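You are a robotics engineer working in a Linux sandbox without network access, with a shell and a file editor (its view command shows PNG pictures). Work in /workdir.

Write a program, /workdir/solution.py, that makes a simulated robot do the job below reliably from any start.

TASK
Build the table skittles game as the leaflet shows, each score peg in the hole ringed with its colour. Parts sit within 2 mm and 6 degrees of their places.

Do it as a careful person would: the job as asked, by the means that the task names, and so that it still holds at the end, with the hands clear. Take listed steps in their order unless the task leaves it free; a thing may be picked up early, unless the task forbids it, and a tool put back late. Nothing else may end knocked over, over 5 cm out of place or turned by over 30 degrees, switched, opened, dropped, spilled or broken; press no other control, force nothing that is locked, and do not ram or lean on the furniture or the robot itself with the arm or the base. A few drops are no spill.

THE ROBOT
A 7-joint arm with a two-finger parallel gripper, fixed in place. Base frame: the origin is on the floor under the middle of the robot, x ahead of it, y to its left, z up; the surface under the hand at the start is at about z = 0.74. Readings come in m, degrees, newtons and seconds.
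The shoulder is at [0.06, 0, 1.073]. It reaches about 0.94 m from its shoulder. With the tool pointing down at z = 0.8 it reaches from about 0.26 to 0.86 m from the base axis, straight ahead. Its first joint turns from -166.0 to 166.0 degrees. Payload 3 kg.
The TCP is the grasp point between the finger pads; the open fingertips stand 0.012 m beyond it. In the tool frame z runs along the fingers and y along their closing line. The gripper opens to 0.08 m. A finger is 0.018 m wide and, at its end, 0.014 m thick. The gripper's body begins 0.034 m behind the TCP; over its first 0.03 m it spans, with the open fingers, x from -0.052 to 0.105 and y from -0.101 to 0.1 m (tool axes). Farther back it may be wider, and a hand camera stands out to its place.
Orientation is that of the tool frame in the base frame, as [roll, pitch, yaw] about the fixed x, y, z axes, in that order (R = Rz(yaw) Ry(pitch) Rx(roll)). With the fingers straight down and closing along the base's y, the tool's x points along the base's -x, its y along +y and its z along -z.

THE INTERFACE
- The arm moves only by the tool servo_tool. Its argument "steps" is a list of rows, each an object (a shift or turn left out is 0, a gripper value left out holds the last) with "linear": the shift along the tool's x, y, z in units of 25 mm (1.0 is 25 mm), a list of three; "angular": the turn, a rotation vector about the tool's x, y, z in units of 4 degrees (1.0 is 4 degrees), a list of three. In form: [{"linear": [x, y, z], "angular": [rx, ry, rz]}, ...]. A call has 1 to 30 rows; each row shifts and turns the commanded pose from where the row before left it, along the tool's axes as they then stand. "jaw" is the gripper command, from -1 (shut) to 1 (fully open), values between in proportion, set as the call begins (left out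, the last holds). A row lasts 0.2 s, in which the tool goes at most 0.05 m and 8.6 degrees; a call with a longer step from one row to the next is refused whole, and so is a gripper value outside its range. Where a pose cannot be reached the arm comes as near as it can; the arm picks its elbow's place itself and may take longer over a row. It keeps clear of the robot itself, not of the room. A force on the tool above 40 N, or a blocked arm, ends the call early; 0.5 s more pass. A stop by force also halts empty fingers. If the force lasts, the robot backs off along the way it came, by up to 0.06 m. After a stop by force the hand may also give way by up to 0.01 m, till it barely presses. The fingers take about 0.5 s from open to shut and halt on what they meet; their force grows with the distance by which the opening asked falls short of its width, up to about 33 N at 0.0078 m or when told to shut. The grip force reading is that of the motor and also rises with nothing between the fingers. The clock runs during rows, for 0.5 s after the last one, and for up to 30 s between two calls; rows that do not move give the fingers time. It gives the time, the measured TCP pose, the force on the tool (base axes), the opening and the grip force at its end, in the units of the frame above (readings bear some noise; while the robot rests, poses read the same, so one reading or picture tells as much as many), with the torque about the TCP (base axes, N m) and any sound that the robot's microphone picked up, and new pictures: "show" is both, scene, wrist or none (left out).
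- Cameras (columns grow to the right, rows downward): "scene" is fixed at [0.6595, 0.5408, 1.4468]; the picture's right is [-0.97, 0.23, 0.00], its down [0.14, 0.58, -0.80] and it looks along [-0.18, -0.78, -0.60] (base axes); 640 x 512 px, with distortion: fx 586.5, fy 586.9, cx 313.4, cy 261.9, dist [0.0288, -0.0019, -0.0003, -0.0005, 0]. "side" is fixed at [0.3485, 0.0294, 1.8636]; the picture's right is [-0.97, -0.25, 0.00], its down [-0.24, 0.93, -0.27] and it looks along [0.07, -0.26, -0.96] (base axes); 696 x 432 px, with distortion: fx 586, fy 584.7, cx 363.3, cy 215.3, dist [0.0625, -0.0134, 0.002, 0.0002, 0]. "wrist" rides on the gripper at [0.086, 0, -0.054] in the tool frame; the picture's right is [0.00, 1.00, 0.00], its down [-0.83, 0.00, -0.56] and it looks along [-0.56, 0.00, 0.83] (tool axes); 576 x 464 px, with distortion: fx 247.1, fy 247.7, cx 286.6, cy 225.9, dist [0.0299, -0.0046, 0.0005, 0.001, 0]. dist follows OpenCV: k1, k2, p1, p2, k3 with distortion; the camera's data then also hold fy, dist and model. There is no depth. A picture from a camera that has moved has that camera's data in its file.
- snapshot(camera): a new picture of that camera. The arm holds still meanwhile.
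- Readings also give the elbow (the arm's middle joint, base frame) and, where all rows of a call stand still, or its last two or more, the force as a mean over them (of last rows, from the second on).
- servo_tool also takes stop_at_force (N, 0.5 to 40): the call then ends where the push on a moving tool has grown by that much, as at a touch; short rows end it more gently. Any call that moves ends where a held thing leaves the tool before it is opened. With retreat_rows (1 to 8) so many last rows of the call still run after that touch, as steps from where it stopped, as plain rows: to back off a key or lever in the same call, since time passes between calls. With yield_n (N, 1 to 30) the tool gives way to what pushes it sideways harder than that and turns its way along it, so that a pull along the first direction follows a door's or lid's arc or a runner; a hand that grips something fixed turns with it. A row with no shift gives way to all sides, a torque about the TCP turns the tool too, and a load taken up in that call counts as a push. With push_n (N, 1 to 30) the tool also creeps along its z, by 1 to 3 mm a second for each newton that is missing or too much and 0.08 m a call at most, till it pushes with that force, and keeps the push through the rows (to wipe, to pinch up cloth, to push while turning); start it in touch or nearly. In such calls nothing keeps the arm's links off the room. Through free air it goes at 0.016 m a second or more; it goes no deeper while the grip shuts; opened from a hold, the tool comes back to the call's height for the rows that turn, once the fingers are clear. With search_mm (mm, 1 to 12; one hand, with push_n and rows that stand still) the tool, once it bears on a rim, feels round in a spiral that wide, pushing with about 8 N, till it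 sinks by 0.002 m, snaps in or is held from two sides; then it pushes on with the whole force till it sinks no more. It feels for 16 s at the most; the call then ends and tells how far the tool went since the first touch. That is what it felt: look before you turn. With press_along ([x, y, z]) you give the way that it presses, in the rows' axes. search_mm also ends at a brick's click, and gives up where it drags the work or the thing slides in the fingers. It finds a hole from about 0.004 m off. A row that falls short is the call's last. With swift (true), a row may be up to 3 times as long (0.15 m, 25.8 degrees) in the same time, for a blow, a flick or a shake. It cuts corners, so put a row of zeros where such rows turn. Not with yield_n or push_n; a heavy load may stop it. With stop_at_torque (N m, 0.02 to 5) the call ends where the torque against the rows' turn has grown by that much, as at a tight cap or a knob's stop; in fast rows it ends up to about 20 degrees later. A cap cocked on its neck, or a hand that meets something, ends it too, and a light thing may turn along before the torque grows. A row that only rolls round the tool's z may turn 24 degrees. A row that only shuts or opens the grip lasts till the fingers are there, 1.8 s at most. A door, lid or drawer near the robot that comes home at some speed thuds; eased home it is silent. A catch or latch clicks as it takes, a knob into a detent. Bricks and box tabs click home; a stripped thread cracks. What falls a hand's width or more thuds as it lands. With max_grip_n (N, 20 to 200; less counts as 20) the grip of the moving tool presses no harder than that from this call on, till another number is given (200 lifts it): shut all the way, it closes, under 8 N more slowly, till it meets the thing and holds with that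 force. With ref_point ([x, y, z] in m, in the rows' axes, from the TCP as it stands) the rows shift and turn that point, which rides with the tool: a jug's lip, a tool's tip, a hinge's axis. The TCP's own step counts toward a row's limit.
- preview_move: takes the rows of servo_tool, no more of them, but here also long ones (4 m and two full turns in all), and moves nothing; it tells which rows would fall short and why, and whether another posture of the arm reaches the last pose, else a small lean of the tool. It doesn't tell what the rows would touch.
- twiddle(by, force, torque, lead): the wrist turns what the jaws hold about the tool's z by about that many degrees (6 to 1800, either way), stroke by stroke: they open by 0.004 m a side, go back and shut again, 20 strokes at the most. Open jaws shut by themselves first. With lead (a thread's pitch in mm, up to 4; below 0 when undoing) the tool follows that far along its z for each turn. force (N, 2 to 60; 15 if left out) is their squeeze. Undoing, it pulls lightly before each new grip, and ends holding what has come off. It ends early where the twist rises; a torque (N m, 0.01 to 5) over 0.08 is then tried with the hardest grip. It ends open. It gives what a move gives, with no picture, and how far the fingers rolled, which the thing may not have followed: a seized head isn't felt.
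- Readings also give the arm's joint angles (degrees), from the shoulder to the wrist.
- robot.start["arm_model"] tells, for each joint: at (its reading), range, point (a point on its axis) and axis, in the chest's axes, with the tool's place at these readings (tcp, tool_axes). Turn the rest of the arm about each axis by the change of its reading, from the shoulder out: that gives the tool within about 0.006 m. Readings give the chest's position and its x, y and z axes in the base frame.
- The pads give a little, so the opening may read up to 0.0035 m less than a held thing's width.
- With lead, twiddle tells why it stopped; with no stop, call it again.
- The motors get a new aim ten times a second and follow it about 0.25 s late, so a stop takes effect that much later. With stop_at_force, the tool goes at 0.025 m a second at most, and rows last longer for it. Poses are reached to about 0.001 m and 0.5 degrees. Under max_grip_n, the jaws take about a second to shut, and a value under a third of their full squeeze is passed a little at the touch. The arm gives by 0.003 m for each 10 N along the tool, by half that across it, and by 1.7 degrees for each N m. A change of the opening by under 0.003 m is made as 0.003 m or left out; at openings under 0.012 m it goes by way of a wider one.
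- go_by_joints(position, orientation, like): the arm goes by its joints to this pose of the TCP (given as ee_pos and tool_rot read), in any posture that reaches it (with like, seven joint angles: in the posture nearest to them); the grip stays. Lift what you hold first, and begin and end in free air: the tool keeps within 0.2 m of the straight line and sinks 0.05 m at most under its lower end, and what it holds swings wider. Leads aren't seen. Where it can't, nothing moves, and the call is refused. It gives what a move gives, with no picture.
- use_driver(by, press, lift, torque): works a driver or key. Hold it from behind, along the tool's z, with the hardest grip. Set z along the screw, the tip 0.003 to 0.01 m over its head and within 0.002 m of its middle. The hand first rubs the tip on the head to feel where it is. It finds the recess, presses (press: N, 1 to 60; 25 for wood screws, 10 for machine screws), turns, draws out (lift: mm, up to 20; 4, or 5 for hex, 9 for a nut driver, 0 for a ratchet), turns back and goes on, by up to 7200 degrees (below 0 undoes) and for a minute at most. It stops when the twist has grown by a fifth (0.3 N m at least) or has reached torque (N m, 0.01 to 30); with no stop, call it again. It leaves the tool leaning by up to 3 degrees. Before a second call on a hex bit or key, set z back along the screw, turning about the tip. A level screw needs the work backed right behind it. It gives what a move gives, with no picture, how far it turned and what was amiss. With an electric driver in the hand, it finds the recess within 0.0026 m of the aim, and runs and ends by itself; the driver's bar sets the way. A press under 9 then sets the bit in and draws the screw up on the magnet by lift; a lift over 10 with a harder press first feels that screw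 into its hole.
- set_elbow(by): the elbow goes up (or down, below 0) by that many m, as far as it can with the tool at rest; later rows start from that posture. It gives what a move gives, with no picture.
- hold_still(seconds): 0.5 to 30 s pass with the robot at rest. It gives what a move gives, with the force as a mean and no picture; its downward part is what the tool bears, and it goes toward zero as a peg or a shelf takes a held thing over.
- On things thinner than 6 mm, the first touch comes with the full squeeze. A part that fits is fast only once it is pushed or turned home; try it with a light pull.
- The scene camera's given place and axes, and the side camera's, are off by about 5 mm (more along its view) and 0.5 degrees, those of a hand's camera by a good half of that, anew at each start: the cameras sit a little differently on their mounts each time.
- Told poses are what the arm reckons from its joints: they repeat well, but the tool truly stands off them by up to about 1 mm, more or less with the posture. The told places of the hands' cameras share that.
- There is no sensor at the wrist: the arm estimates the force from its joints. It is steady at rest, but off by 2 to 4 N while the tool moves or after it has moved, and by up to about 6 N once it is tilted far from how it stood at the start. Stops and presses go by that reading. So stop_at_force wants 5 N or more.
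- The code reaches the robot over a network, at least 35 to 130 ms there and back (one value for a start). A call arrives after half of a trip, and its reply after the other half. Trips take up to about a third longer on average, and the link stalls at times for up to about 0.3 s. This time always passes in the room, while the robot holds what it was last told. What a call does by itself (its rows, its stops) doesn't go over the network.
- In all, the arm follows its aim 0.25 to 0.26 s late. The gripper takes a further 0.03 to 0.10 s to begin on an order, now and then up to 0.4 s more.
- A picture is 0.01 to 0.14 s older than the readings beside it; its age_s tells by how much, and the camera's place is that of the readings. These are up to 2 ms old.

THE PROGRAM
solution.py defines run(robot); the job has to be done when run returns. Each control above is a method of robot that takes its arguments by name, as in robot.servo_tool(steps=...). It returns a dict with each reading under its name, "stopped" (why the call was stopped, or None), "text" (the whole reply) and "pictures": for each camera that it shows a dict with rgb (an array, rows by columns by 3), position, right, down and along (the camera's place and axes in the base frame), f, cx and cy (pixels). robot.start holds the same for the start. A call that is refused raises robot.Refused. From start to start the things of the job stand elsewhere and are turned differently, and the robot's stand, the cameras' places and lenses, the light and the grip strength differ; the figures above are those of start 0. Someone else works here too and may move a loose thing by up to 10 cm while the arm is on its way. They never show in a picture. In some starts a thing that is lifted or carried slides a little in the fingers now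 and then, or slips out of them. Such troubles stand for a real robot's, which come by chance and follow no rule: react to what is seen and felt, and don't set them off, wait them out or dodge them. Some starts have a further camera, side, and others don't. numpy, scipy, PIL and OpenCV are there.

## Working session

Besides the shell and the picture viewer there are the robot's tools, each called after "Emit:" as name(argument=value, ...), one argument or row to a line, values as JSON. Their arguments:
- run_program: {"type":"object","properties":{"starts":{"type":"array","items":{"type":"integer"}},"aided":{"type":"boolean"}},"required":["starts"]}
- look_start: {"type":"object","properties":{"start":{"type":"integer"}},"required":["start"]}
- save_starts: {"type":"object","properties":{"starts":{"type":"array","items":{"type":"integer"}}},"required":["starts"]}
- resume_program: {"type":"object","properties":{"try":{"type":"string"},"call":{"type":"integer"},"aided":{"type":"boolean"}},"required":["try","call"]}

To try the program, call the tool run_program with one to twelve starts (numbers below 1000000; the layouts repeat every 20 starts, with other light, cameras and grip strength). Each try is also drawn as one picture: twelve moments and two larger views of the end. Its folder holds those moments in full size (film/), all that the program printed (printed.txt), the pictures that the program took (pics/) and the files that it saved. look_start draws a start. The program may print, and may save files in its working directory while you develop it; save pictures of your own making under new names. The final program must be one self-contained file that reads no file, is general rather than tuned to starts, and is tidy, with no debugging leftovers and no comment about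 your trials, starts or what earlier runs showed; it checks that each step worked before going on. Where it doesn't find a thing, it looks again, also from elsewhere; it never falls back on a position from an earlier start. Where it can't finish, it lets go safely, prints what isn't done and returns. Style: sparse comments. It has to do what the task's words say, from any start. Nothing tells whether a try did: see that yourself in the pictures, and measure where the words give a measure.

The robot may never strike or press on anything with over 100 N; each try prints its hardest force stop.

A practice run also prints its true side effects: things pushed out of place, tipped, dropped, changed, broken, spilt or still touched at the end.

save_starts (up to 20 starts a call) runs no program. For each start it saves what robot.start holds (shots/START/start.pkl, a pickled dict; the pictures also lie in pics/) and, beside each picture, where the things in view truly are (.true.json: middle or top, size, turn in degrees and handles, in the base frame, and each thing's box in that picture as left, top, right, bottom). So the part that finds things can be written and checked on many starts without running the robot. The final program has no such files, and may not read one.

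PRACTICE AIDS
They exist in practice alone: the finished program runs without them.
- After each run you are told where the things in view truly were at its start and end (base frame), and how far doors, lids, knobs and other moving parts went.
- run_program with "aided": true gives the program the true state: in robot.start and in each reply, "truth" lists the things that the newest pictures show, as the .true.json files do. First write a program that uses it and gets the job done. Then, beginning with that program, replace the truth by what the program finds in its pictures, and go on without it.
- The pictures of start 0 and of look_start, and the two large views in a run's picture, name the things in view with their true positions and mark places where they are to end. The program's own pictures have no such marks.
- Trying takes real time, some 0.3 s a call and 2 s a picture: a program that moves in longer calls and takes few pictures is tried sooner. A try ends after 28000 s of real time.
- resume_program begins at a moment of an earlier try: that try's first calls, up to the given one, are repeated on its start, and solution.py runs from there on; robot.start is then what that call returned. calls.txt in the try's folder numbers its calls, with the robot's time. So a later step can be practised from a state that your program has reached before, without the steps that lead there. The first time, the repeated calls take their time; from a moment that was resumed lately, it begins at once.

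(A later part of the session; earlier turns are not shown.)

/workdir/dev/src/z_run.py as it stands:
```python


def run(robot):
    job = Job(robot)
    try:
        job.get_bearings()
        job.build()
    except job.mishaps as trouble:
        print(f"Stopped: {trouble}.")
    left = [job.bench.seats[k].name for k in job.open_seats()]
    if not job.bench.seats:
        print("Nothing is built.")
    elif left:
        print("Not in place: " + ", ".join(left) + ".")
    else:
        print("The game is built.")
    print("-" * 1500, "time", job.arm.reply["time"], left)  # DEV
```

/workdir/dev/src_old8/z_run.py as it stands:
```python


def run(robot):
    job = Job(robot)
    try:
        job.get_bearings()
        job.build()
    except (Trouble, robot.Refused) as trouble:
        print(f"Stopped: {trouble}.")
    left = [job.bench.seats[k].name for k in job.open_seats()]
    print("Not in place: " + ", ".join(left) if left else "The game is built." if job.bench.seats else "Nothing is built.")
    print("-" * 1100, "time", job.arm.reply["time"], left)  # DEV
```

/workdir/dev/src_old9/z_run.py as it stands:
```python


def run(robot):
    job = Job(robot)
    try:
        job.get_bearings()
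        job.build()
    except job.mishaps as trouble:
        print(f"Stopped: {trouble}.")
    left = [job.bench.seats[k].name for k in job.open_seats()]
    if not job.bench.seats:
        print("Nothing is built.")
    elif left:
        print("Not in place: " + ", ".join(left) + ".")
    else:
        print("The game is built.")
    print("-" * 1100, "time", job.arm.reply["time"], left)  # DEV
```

View /workdir/runs/036_start66/film.png

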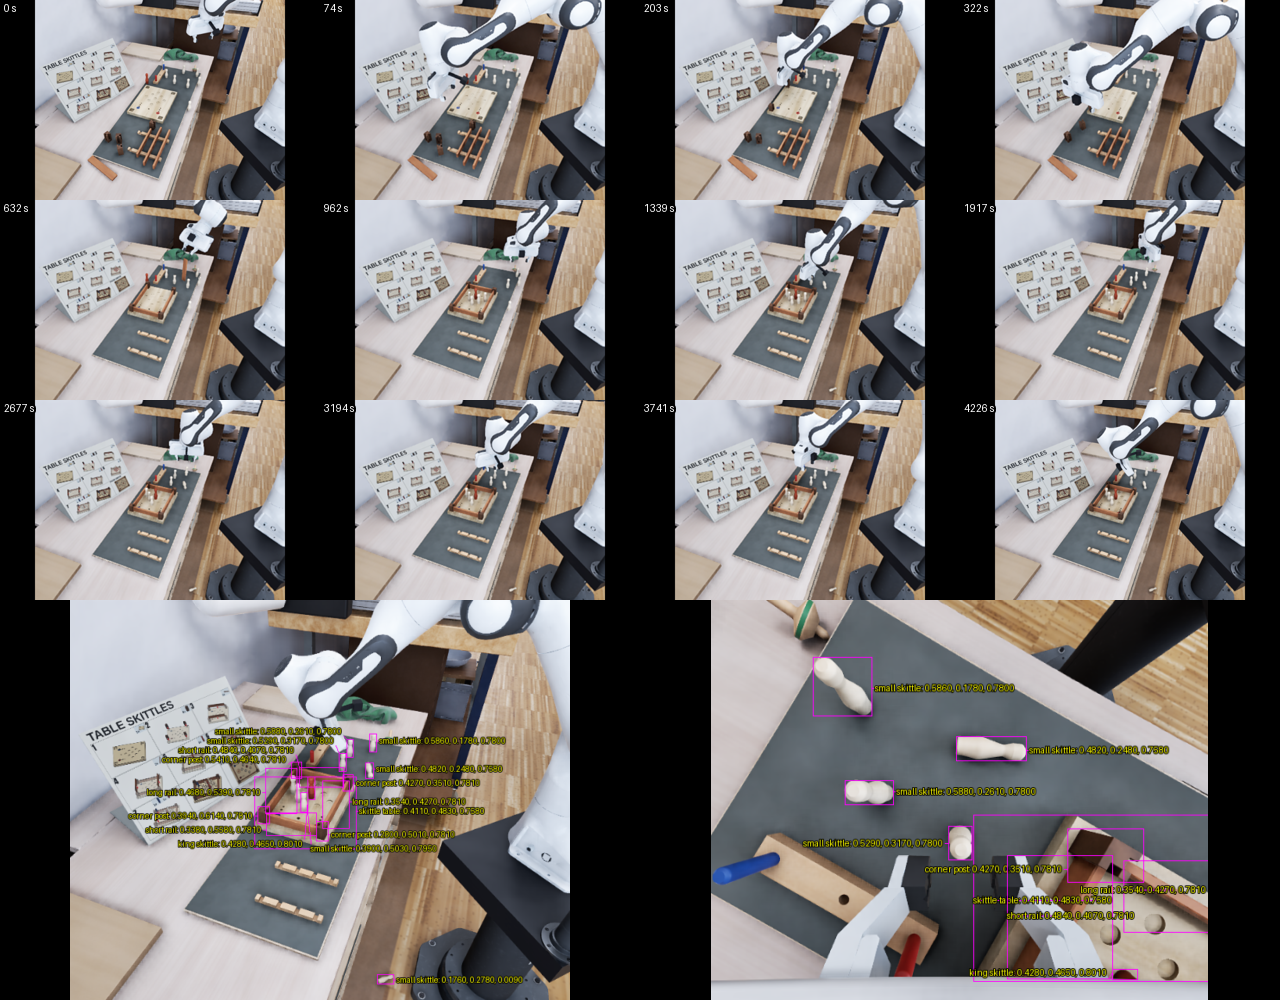

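```bash
cd /workdir; ls; wc -l dev/src/*; cat dev/mk.sh dev/final.py
```

```text
__pycache__
dev
pics
runs
shots
solution.py
start0
surv
v
   124 dev/src/a_geom.py
    13 dev/src/a_zdev.py
   244 dev/src/b_shapes.py
   310 dev/src/c_view.py
   288 dev/src/d_parts.py
   218 dev/src/e_arm.py
   393 dev/src/f_plan.py
   497 dev/src/g_job.py
    17 dev/src/z_run.py
  2104 total
#!/bin/bash
cd /workdir/dev; cat src/[a-y]_*.py ${1:-src/z_run.py} > ../solution.py; python3 -m py_compile ../solution.py && date
import glob,re,py_compile,ast,builtins,collections
src=''.join(open(f).read() for f in sorted(glob.glob('/workdir/dev/src/[a-z]_*.py')) if 'zdev' not in f)
lines=[l.rstrip() for l in src.split('\n') if not l.rstrip().endswith('# DEV')]
s='\n'.join(lines)
s=re.sub(r'\n+(# -{20,} .*)\n+',r'\n\n\n\1\n\n',s)
s=re.sub(r'\n+(def run\()',r'\n\n\n\1',s)
s=re.sub(r'\n{4,}','\n\n\n',s).rstrip()+'\n'
open('/workdir/solution.py','w').write(s)
py_compile.compile('/workdir/solution.py',doraise=True)
t=ast.parse(s)
used=collections.Counter([n.id for n in ast.walk(t) if isinstance(n,ast.Name) and isinstance(n.ctx,ast.Load)]+[n.attr for n in ast.walk(t) if isinstance(n,ast.Attribute) and isinstance(n.ctx,ast.Load)])
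defined={n.name for n in ast.walk(t) if isinstance(n,(ast.FunctionDef,ast.ClassDef))}|{n.id for n in ast.walk(t) if isinstance(n,ast.Name) and isinstance(n.ctx,ast.Store)}|{a.arg for n in ast.walk(t) if isinstance(n,ast.arguments) for a in n.args+[x for x in (n.vararg,n.kwarg) if x]}|{(a.asname or a.name) for n in ast.walk(t) if isinstance(n,(ast.Import,ast.ImportFrom)) for a in n.names}|{n.name for n in ast.walk(t) if isinstance(n,ast.ExceptHandler)}
attrs={n.attr for n in ast.walk(t) if isinstance(n,ast.Attribute) and isinstance(n.ctx,ast.Store)}
print('unused',[d for d in sorted(x for x in defined|attrs if x) if not used[d]])
print('undefined',sorted({n.id for n in ast.walk(t) if isinstance(n,ast.Name) and isinstance(n.ctx,ast.Load)}-defined-set(dir(builtins))))
print('self attrs never set',sorted({n.attr for n in ast.walk(t) if isinstance(n,ast.Attribute) and isinstance(n.value,ast.Name) and n.value.id in('self','arm','bench','part','job','planner','view')}-attrs-defined))
for f in ast.walk(t):
    if isinstance(f,ast.FunctionDef):
        st={n.id for n in ast.walk(f) if isinstance(n,ast.Name) and isinstance(n.ctx,ast.Store)}|{a.arg for a in f.args.args}
        ld={n.id for n in ast.walk(f) if isinstance(n,ast.Name) and isinstance(n.ctx,ast.Load)}
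        if st-ld-{'_','self'}: print('unused local',f.name,st-ld-{'_','self'})
import symtable
def walk(tb):
    for c in tb.get_children():
        for sy in c.get_symbols():
            if sy.is_global() and sy.get_name() not in top and sy.get_name() not in dir(builtins): print('bad global',c.get_name(),sy.get_name())
        walk(c)
tb=symtable.symtable(s,'s','exec');top={x.get_name() for x in tb.get_symbols()};walk(tb)
print(len(s.split('\n')),'lines; long:',[(i+1,len(l)) for i,l in enumerate(s.split('\n')) if len(l)>120])
```

```bash
cd /workdir; cat dev/src/g_job.py | head -420
```

```text
# ---------------------------------------------------------------- looking

TABLE_HEIGHT = 740
WHOLE_BENCH = (-520, -225), (560, 240)


class Lookout:
    """Keeps the picture of the bench true."""

    def __init__(self, robot):
        self.robot, self.arm, self.bench = robot, Arm(robot), Bench()
        self.held = self.hold = None  # the part in the hand and its pose in the tool frame
        self.span = self.slant = 0  # its width between the pads; how far the hand has leant with it
        self.surveys = 0
        self.mishaps = Trouble, robot.Refused, ValueError, IndexError, cv2.error
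        self.arm.job = self  # DEV

    def clear(self, poses):
        return self.bench.air_is_clear(poses, self.held, self.hold)

    def look(self, sights):
        """Takes a picture for each (target, yaw, tilt, distance) from the nearest pose in reach."""
        arm, views = self.arm, []
        for target, yaw, tilt, distance in sights:
            target = np.array(target, float)
            off = wrap(arm.outward(target) - yaw)
            ways = sorted(itertools.product((0, 0.3, 0.6, 1), (0, 10, 20, 30, -10, -25), (0, 30, 70)),
                          key=lambda w: abs(w[0] * off) * 0.3 + abs(w[1]) + w[2] / 3)
            poses = [arm.sight(target, yaw + a * off, tilt + b, distance + c) for a, b, c in ways]
            for T, reached in zip(poses, arm.solve(poses)[1]):
                if reached and norm(T[:2, 3] - arm.shoulder[:2]) > 300 and self.clear([T]):
                    arm.travel(T, self.clear, None if self.held else 80, look=True)
                    views.append(arm.view())
                    break
        return views

    def spot_from_above(self, distance, enough):
        """The board's pose in a picture of where it is thought to be, or None."""
        middle = apply(self.bench.board, BOARD.middle)
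        for view in self.look([(middle, 90, 20, distance)]):
            T, score = spot_board(view, middle, distance / 2, BOARD_TOP, distance / 170)
            print("   spot", twist(T)[[0, 1, 5]], score)  # DEV
            if score > enough:
                return T
        return None

    def find_board(self):
        """Sets the bench frame by the board, as the fixed cameras or else the hand's camera first see it."""
        arm = self.arm
        found = [spot_board(View(picture, told_camera(picture)), X * 300, 750, TABLE_HEIGHT + BOARD_TOP, 4)
                 for name, picture in self.robot.start["pictures"].items() if name != "wrist"]
        guesses = [(T, True) for T, score in sorted(found, key=lambda f: -f[1]) if score > 0.8]
        guesses += [(spin(Z, turn) @ shift(520, 0, TABLE_HEIGHT) @ spin(Z, -90), False)
                    for turn in (0, 35, 70, -35, -70)]
        for arm.frame, seen in guesses:
            T = self.spot_from_above(280 if seen else 480, 0.75)
            if T is None:
                continue
            if seen and norm(T[:2, 3]) > 30:
                self.bench.board = T
            else:
                arm.frame = arm.frame @ T
            return
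        raise Trouble("the board was not found")

    def find_board_again(self):
        T = self.spot_from_above(320, 0.75)
        T = self.spot_from_above(420, 0.45) if T is None else T
        if T is None:
            raise Trouble("the board was not found again")
        self.bench.move_board(T)

    def correct(self, views, frame, mount=np.eye(4)):
        self.arm.frame, self.arm.mount = self.arm.frame @ frame, self.arm.mount @ mount
        return [view.corrected(frame, mount) for view in views]

    def calibrate(self, views, spread, reaches):
        """Corrects the bench frame and the camera's mount so that all views agree on the board."""
        board, sigma = self.bench.board, np.array([5, 5, 5, 0.1, 0.1, 2, 3, 3, 6, 0.5, 0.5, 0.5]) * spread
        x, met, count = fit(BOARD, views, lambda x, v: inv(v.camera @ motion(x[6:])) @ board @ motion(x[:6]),
                            sigma, reaches)
        print("   cal", x, met[count > 100].min(initial=1))  # DEV
        if met @ count < 250 or (met[count > 100] < 0.4).any():
            raise Trouble("the pictures do not agree on where the board is")
        return self.correct(views, board @ motion(x[:6]) @ inv(board), motion(x[6:]))

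    def survey(self):
        """Pictures of the whole bench, each time from somewhat other places."""
        aside = (0, 1, -1)[self.surveys % 3]
        self.surveys += 1
        row = np.array([-430, -310, -170, 0, 170, 290, 400, 490]) + 30 * aside
        return self.look([((x, -90, 20), 90 + 35 * aside, 20, 300) for x in row] +
                         [((x, 90, 20), 90 + 35 * aside, 25, 280) for x in row[::-1]])

    def measure_bench(self):
        """Looks at the board from close by and then at the whole bench; returns those pictures."""
        bench = self.bench
        middle = apply(bench.board, BOARD.middle)
        sights = (0, 12, 210), (-75, 25, 190), (-30, 45, 190), (20, 28, 160), (75, 40, 200), (125, 22, 210)
        close = self.look([(middle, 90 + yaw, tilt, distance) for yaw, tilt, distance in sights])
        close = self.calibrate(close, 1, (8, 5, 3, 1.5, 1.5))
        bench.seats = list_seats(read_rings(close, bench.board))
        views = self.calibrate(close + self.survey(), 0.4, (3, 2, 1.5, 1.5))[len(close):]
        mat = spot_mat(views)
        bench.board = inv(mat) @ bench.board
        print("   mat", twist(mat), twist(bench.board))  # DEV
        return self.correct(views, mat)

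    def get_bearings(self):
        """Finds the board, the leaflet and the parts."""
        arm, bench = self.arm, self.bench
        self.find_board()
        for _ in range(5):
            try:
                views = self.measure_bench()
                break
            except self.mishaps as trouble:
                print(f"Trouble: {trouble}.")
                self.find_board_again()
        else:
            raise Trouble("the bench could not be measured")
        arm.lighting = read_lighting(views, bench.board)
        for view in views:
            view.lighting = arm.lighting
        bench.leaflet = spot_leaflet(views)
        self.update(views, *WHOLE_BENCH)

    def update(self, views, low, high):
        """Checks the loose parts that the views show between low and high, and seeks the missing ones."""
        bench = self.bench
        for part in bench.loose():
            if not over(part.middle, low, high) or len(part.covers(views, bench.parts)) < 2:
                continue
            found = Part(part.name, part.pose)
            found.converge(views, [p for p in bench.parts if p is not part], bench.board)
            found.settle()
            if found.quality < 0.3:
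                print("   gone", part.name, part.middle, found.quality)  # DEV
                bench.parts.remove(part)
            elif part.apart(found.pose) > 3:
                print("   shifted", part.name, part.middle, found.middle, part.apart(found.pose), found.quality)  # DEV
                bench.parts[bench.parts.index(part)] = found
                found.refine(found.best_views(views, 7), bench.parts)
        if bench.missing():
            n = len(bench.parts)  # DEV
            bench.parts += detect(views, bench.missing(), low, high, bench, bench.parts)
            print("   found", [(p.name, p.middle.round(), round(p.tilt), round(p.quality, 2)) for p in bench.parts[n:] if n or p.tilt > 2 or p.quality < 0.45], dict(bench.missing()))  # DEV

    def inspect(self, part):
        """Looks at a loose part from three sides, to know exactly how it lies or where it has gone."""
        bench, middle = self.bench, part.middle
        views = self.look([(middle, self.arm.outward(middle) + yaw, 38, 190) for yaw in (-65, 55, 175)])
        before = part.pose  # DEV
        part.converge(views, bench.parts, bench.board)
        if part.quality < 0.3:
            print("   lost", part.name, middle, part.quality)  # DEV
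            bench.parts.remove(part)
        else:
            part.refine(views, bench.parts)
            print("   inspect %s %s t%.1f q%.2f moved %.1f sure %.2f" % (part.name, part.middle.round(), part.tilt, part.quality, part.apart(before), getattr(part, "sure", 0)))  # DEV
        self.update(views, middle[:2] - 140, middle[:2] + 140)
        for other in bench.parts:
            other.inspected |= norm(other.middle - middle) < 25

    def track_board(self, views, looseness=1):
        """Follows the board, which lies loose. Returns False if its marks are not where they should show."""
        bench, shapes = self.bench, [(p.shape, p.pose) for p in self.bench.parts]

        def moved(x):
            return bench.board @ shift(*x[:2]) @ spin(Z, x[2])

        x, met, count = fit(BOARD, views, lambda x, v: v.inverse @ moved(x), np.array([1, 1, 0.4]) * looseness,
                            (3 * looseness, 3, 2, 1.5), [v.clear_of(v.eye - Z * 2000, shapes) for v in views])
        seen = met @ count > max(0.5 * count.sum(), 10)
        NOTE.append("b(%.1f %.1f %.1f|%.2f %d)" % (*x, met @ count / max(count.sum(), 1), count.sum()))  # DEV
        if seen:
            bench.move_board(moved(x))
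        return seen or count.sum() < 20

    def audit(self):
        """Looks at the game from all sides; parts that are not in their seats count as loose again."""
        bench = self.bench
        middle = apply(bench.board, BOARD.middle)
        views = self.look([(middle, self.arm.outward(middle) + yaw, 32, 240) for yaw in (-70, 10, 90, 175)])
        if not self.track_board(views, 3):
            before = bench.board
            self.find_board_again()
            if not self.track_board(views, 3):
                bench.move_board(before)
                raise Trouble("the board's marks were not seen")
        for part in bench.parts:
            if part.seat is not None and not part.is_there(views, bench.parts):
                print(f"The {part.name} is out of its place.")
                part.seat, part.inspected = None, False
        self.update(views, middle[:2] - 200, middle[:2] + 200)
        print("   audit", *NOTE)  # DEV
        NOTE.clear()  # DEV


# ---------------------------------------------------------------- the job

class Job(Lookout):
    def aim_at(self, move):
        """Checks from above that the part and its neighbours are as thought; returns the tool's goal."""
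        arm, bench, part = self.arm, self.bench, move.part
        arm.travel(move.start.tool, self.clear, 80, look=True, above=45)
        view, found = arm.view(), Part(part.name, part.pose)
        quality = found.refit([view], (2, 2, 0, 0, 0, 2), (4, 3, 2, 1.5), [p for p in bench.parts if p is not part])
        NOTE.append("aim(%.1f q%.2f)" % (part.apart(found.pose), quality))  # DEV
        doubted = [p for p in bench.loose() if norm(p.middle - part.middle) < 200
                   and max(p.covers([view], bench.parts), default=1) < 0.17]
        if quality < 0.15 or part.apart(found.pose) > 3:
            doubted.insert(0, part)
        for other in doubted:
            if other.doubts < 2:
                other.doubts += 1
                print("   doubt", other.name, other.middle, other.covers([view], bench.parts), *NOTE)  # DEV
                self.inspect(other)
                return None
        return found.pose @ inv(part.pose) @ move.start.tool if part not in doubted else move.start.tool

    def take(self, move, tool):
        arm, part = self.arm, move.part
        self.bench.tried.append(tool)
        arm.follow([shift(z=arm.goal[2, 3] - tool[2, 3]) @ tool], move.start.opening, rest=2)
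        if not arm.move(shift(z=8) @ tool, 5, stop_at_force=10):
            arm.move(tool, 2, stop_at_force=10)
        NOTE.append("t%s" % twist(inv(tool) @ arm.tool)[:3].round(1))  # DEV
        if not arm.near(tool):
            raise Trouble(f"the way to the {part.name} was blocked")
        arm.follow([], 0, rest=3)
        NOTE.append("w%.1f" % arm.width)  # DEV
        if not -3.5 < arm.width - move.grip.width < 1.5:
            self.let_go(move.start.opening)
            raise Trouble(f"the fingers did not close squarely on the {part.name}")
        miss = twist(inv(arm.tool) @ tool) * [1, 0, 1, 0, 1, 0]
        self.held, self.hold, part.seat = part, motion(miss) @ inv(move.grip.pose), None
        self.span, self.slant = move.grip.width, abs(tool[2, 0])

    def let_go(self, opening):
        """Opens the fingers and rises clear of what they held."""
        arm = self.arm
        arm.follow([], opening, rest=2)
        self.held = None
        arm.move(shift(z=55) @ arm.goal, 15, look=True)

    @property
    def is_holding(self):
        return self.held is not None and self.arm.width > self.span - 4

    def fit_held(self, start, sigma, reaches):
        """The held part with its pose in the tool frame, as fitted to the picture from the hold start."""
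        arm, part = self.arm, Part(self.held.name, self.arm.tool @ start)
        part.refit([arm.view()], sigma, reaches, axes=arm.tool)
        part.pose, part.quality = inv(arm.tool) @ part.pose, (part.quality + part.met) / 2
        return part

    def find_held(self, margin):
        """The hold, and the part as it is likelier held if the picture speaks by this margin for a slide."""
        if not self.is_holding:
            raise Trouble(f"the {self.held.name} slipped from the fingers")
        known = self.fit_held(self.hold, (0.6, 0.3, 0.5, 0, 0.7, 0), (3, 2, 1.5))
        # Between the pads it can slide downward and turn.
        self.slant = max(self.slant, abs(self.arm.tool[2, 0]))
        sigma = (0.7 + 5 * self.slant, 0.3, 6, 0, 8, 0)
        starts = [spin(Y, turn) for turn in (0, 10, -10, 22, -22)]
        starts += [shift(depth * self.slant * side, 0, depth) for depth in (6, 12, 17)
                   for side in ((0, 1, -1) if self.slant > 0.3 else (0,))]
        slid = max((self.fit_held(start @ self.hold, sigma, (14, 9, 5, 3, 2, 1.5))
                    for start in starts[:1 if known.quality > 0.7 else None]), key=lambda p: p.quality)
        has_slid = slid.quality > known.quality + margin or known.quality < 0.35
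        NOTE.append("%s(%.1f %.1f %.1f q%.2f/%.2f)" % ("SLID" if has_slid else "h", *twist((slid if has_slid else known).pose @ inv(self.hold))[[0, 2, 4]], known.quality, slid.quality))  # DEV
        return known.pose, slid if has_slid else None

    def measure_hold(self):
        """Looks at the held part against the plain mat, where it shows best."""
        spot = Planner(self.arm, self.bench, self.held).bare_spot()
        self.look([(spot, self.arm.outward(spot), 34, 240)])
        NOTE.append("MAT")  # DEV
        slid = self.find_held(0.08)[1]
        if slid:
            before, self.hold = self.hold, slid.pose
            # A peg or the top cannot stand on the mat, so it is kept if it is plain how it hangs.
            if slid.apart(before) > 6 and (slid.shape not in (PEG, TOP) or slid.quality < 0.6):
                raise Trouble(f"the {slid.name} slid in the fingers and has to be taken anew")

    def carry(self, targets, above):
        """Brings the held part to this height above the best of the targets; returns the stance and hold there."""
        arm, checked = self.arm, []
        while True:
            end = Planner(arm, self.bench, self.held).leave(self.hold, self.span, targets)
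            if end.tool is None:
                raise Trouble(f"there is no room to leave the {self.held.name} as it is held")
            arm.travel(end.tool, self.clear, look=True, above=above)
            hold, slid = self.find_held(0.15)
            if not slid or len(checked) == 2 or any(slid.apart(T) < 5 for T in checked):
                return end, hold
            checked.append(slid.pose)
            self.measure_hold()

    def lower(self, home, hold, depth):
        """Lines the held part up just over its seat and lowers it till it bears. Returns what is left to go."""
        arm, foot = self.arm, apply(hold, self.held.shape.hulls[0])
        brink = shift(z=depth + 2) @ home
        # The arm comes to rest anywhere within half a millimetre of its aim, so it comes till it stands well.
        for n in range(8):
            aside = pose(bearing(137 * n) + Z * 3.5) @ about(home[:3, 3], spin(Z, 1.2 * (-1) ** n))
            stopped = arm.follow([aside @ brink, brink], stop_at_force=8)
            miss = norm((apply(arm.tool, foot) - apply(home, foot))[:, :2], axis=1).max()
            NOTE.append("%.1f" % miss)  # DEV
            if stopped or miss < 0.3 + 0.04 * n:
                break
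        arm.move(shift(z=-7) @ home, 2, rest=0, stop_at_force=8)
        NOTE.append("end%s F%.0f" % ((arm.tool[:3, 3] - home[:3, 3]).round(1), arm.force[2]))  # DEV
        if arm.tool[2, 3] > home[2, 3] + 1.5 and depth > 5 and self.is_holding:
            arm.follow([], rest=3, search_mm=2, **arm.pressing(12))
            NOTE.append("SEARCH%s" % (arm.tool[:3, 3] - home[:3, 3]).round(1))  # DEV
        return arm.tool[2, 3] - home[2, 3]

    def insert(self, seat, nudge):
        """Puts the held part into the seat, aiming off by nudge along the pads. Returns whether it went in."""
        arm, bench, part = self.arm, self.bench, self.held
        end, hold = self.carry([(0, bench.board @ seat.pose)], seat.depth + 20)
        place = inv(bench.board) @ end.part_pose
        if not self.track_board([arm.view()]) and not self.track_board([arm.view()], 4):
            raise Trouble("the board is not where it was")
        entry = shift(z=seat.depth + 7) @ bench.board @ place @ inv(hold)
        path = [shift(z=arm.goal[2, 3] - entry[2, 3]) @ entry]
        if arm.follow(path + arm.line(path[0], entry, 5), look=True, stop_at_force=10):
            raise Trouble(f"something is in the way of the {seat.name}")
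        self.track_board([arm.view()])
        left = self.lower(bench.board @ place @ inv(hold) @ shift(nudge), hold, seat.depth)
        if not -6.5 < left < min(seat.depth / 2, 4) or not self.is_holding:
            return False
        arm.follow([arm.tool], rest=0)
        part.pose, part.seat = bench.board @ place, next((k for k, s in enumerate(bench.seats) if s is seat), None)
        self.let_go(end.opening)
        if not self.track_board([arm.view()]) and not self.track_board([arm.view()], 4) \
                or not part.is_there([arm.view()], bench.parts):
            self.audit()
        return True

    def set_down(self, targets):
        """Leaves the held part at one of these free places, to be taken anew."""
        arm, part = self.arm, self.held
        end, hold = self.carry(targets + [(cost + 5, shift(z=2.5) @ T) for cost, T in targets], 20)
        home = end.part_pose @ inv(hold)
        if not arm.move(shift(z=6) @ home, 5, stop_at_force=8):
            arm.move(shift(z=-7) @ home, 1.5, rest=0, stop_at_force=6)
        NOTE.append("down%.1f F%.0f" % (arm.tool[2, 3] - home[2, 3], arm.force[2]))  # DEV
        if arm.tool[2, 3] > home[2, 3] + 20 or not self.is_holding:
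            raise Trouble(f"the {part.name} could not be set down")
        arm.follow([arm.tool], rest=0)
        part.pose = shift(z=home[2, 3] - arm.tool[2, 3]) @ arm.tool @ hold
        part.inspected, part.quality, part.doubts = False, 0, 0
        part.settle()
        self.let_go(end.opening)

    def drag(self, move, tool):
        """Presses lightly on a part that cannot be gripped where it lies, and slides it clear."""
        arm, part = self.arm, move.part
        way = move.targets[0][1] @ inv(part.pose)
        arm.follow([shift(z=arm.goal[2, 3] - tool[2, 3]) @ tool], 0, rest=3)
        if not arm.move(shift(z=5) @ tool, 5, stop_at_force=10):
            arm.move(shift(z=-12) @ tool, 1.5, rest=0, stop_at_force=6)
        NOTE.append("DRAG%s touch%.1f F%s" % (way[:2, 3].round(), arm.tool[2, 3] - tool[2, 3] + 3, arm.force.round()))  # DEV
        if arm.tool[2, 3] < tool[2, 3] + 4:
            arm.follow([arm.goal] * 4 + arm.line(arm.goal, way @ arm.goal, 3), **arm.pressing(6))
            NOTE.append("F%s" % arm.force.round())  # DEV
            part.pose = way @ part.pose
        arm.move(shift(z=55) @ arm.goal, 15)
        self.inspect(part)

    def draw_board(self, move):
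        """Slides the board over the mat by a part that sits in it."""
        arm, bench, seat = self.arm, self.bench, move.part.seat
        way = move.targets[0][1] @ inv(move.part.pose)
        arm.travel(move.start.tool, self.clear, 80, above=45)
        self.take(move, move.start.tool)
        arm.move(way @ arm.goal, 3, stop_at_force=20)
        NOTE.append("DRAW %s %s F%s w%.1f" % (move.part.name, way[:2, 3].round(), arm.force.round(), arm.width))  # DEV
        move.part.seat = seat
        bench.move_board(shift(*(arm.tool - move.start.tool)[:2, 3]) @ bench.board)
        self.let_go(move.start.opening)
        self.audit()

    def choose(self, seat):
        """The next move toward filling the seat, or None if a closer look had to come first.

        Strays on the board go first. Where a part cannot be taken, what bars it is moved, or it is dragged clear.
        """
        arm, bench = self.arm, self.bench
        strays, mine = bench.strays(), [p for p in bench.loose() if p.name == seat.name]

        def groups(parts):
            yield parts
            if parts is strays:
                yield from (blockers(arm, bench, part) for part in parts)
            yield [p for p in bench.loose() if p not in parts and any(p.gap(other) < 45 for other in parts)]

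        for wanted in (strays, mine):
            for parts in groups(wanted):
                move = best_move(arm, bench, parts, seat)
                unsure = [p for p in ([move.part] if move else parts) if not p.inspected and (not move or p.is_tricky)]
                if unsure:
                    return self.inspect(unsure[0])
                if move:
                    return move
            for part in wanted:
                move = None if bench.standing_near(part) else Planner(arm, bench, part).drag()
                if move:
                    return move
        raise Trouble(f"no {seat.name} can be taken")

    def step(self, seat):
        """Looks at what needs looking at, then moves one part, or the board if it has been put out of reach."""
        arm, bench = self.arm, self.bench
        if norm(bench.board[:2, 3]) > 20 and not bench.strays() and not is_in_reach(arm, bench, seat):
            posts = [k for k in self.open_seats() if bench.seats[k].name == "post" and is_in_reach(arm, bench, k)]
```

```bash
cd /workdir; sed -n 420,500p dev/src/g_job.py; cat dev/src/z_run.py dev/src/a_zdev.py
```

```text
            posts = [k for k in self.open_seats() if bench.seats[k].name == "post" and is_in_reach(arm, bench, k)]
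            move = None if posts else board_move(arm, bench)
            if move:
                return self.draw_board(move)
            seat = posts[0] if posts else seat
        for _ in range(8):
            move = self.choose(bench.seats[seat])
            tool = self.aim_at(move) if move else None
            if tool is not None:
                break
        else:
            raise Trouble("the parts could not be made out")
        if move.grip is None:
            return self.drag(move, tool)
        NOTE.insert(0, "%d %.0fs %s %s p%d L%d" % (seat, self.arm.reply["time"], move.part.name, move.part.middle.round(), move.grip.pitch, norm(lean_and_yaw(tool)[0])))  # DEV
        self.take(move, tool)
        if move.seat is None:
            return self.set_down(move.targets)
        for nudge in (0, 0, 0.8, -0.8):
            if self.insert(move.seat, nudge):
                return
            self.measure_hold()
        raise Trouble(f"the {move.part.name} would not go in")

    def free_hand(self):
        """Sets down what the hand still holds, or notes that it is lost."""
        arm, part = self.arm, self.held
        for _ in range(3):
            if not self.is_holding:
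                break
            planner = Planner(arm, self.bench, part)
            as_held = pose((0, 0, 0), (arm.tool @ self.hold)[:3, :3])
            targets = [(cost + extra, T) for extra, turns in next_rests(Part(part.name, as_held)) + [(60, [as_held])]
                       for cost, T in planner.free_places(turns)]
            try:
                self.set_down(targets)
            except self.mishaps as trouble:
                print(f"Trouble: {trouble}.")
        if self.held:
            self.bench.parts.remove(part)
            if self.is_holding:
                arm.move(shift(z=MAT_TOP + 12 - arm.goal[2, 3]) @ arm.goal, 3, stop_at_force=6)
            self.let_go(min(arm.width + 10, 80))

    def open_seats(self):
        return [k for k in range(len(self.bench.seats)) if all(p.seat != k for p in self.bench.parts)]

    def build(self):
        """Fills the seats in order until an audit finds them all filled or no try is left."""
        bench, tries, audited, sought, troubles = self.bench, Counter(), False, 0, 0
        while troubles < 30:
            seats = [k for k in self.open_seats() if tries[k] < 12]
            if any(bench.seats[k].name == "post" for k in self.open_seats()):
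                seats = [k for k in seats if not bench.seats[k].name.endswith("rail")]
            if self.arm.reply["time"] > 4200: return  # DEV
            if not seats and audited:
                return
            try:
                sought = sought + 1 if bench.missing() else 0
                if 0 < sought <= 3:
                    self.update(self.survey(), *WHOLE_BENCH)
                elif not audited and (not seats or audited is None):
                    audited = True
                    self.audit()
                else:
                    tries[seats[0]] += 0.4 if bench.strays() else 1
                    audited = False
                    self.step(seats[0])
            except self.mishaps as trouble:
                print(f"Trouble: {trouble}.")
                self.free_hand()
                audited, troubles = None, troubles + 1
                for part in bench.loose():
                    part.inspected = False
            finally:  # DEV
                print(*NOTE)  # DEV
                NOTE.clear()  # DEV
                dump_state(self)  # DEV


def run(robot):
    job = Job(robot)
    try:
        job.get_bearings()
        job.build()
    except job.mishaps as trouble:
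        print(f"Stopped: {trouble}.")
    left = [job.bench.seats[k].name for k in job.open_seats()]
    if not job.bench.seats:
        print("Nothing is built.")
    elif left:
        print("Not in place: " + ", ".join(left) + ".")
    else:
        print("The game is built.")
    print("-" * 1500, "time", job.arm.reply["time"], left)  # DEV
import pickle, zlib  # DEV
np.set_printoptions(suppress=True, precision=2, linewidth=200)  # DEV
NOTE, LOG, STATES = [], [], []  # DEV
def log_view(arm, job=[None]):  # DEV
    p = arm.reply["pictures"]["wrist"]; key = zlib.crc32(np.ascontiguousarray(p["rgb"]).tobytes())  # DEV
    if not LOG or LOG[-1]["key"] != key:  # DEV
        import sys  # DEV
        j = arm.job  # DEV
        LOG.append(dict(key=key, call=arm.calls, who=[sys._getframe(k).f_code.co_name for k in (2, 3)], meta={k: v for k, v in p.items() if k != "rgb"}, reached=arm.reached, frame=arm.frame, mount=arm.mount, width=arm.width, lighting=arm.lighting, board=j.bench.board, leaflet=j.bench.leaflet, hold=j.hold, held=j.bench.parts.index(j.held) if j.held in j.bench.parts else None, parts=[(q.name, q.pose, q.seat) for q in j.bench.parts]))  # DEV
def dump_state(job):  # DEV
    a, b = job.arm, job.bench  # DEV
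    STATES.append(dict(call=a.calls, frame=a.frame, mount=a.mount, lighting=a.lighting, aim=a.aim, board=b.board, leaflet=b.leaflet, seats=[tuple(s) for s in b.seats], parts=[(q.name, q.pose, q.seat) for q in b.parts]))  # DEV
    pickle.dump(dict(log=LOG, states=STATES, start={k: v for k, v in job.robot.start.items() if k != "pictures"}), open("log.pkl", "wb"))  # DEV
```

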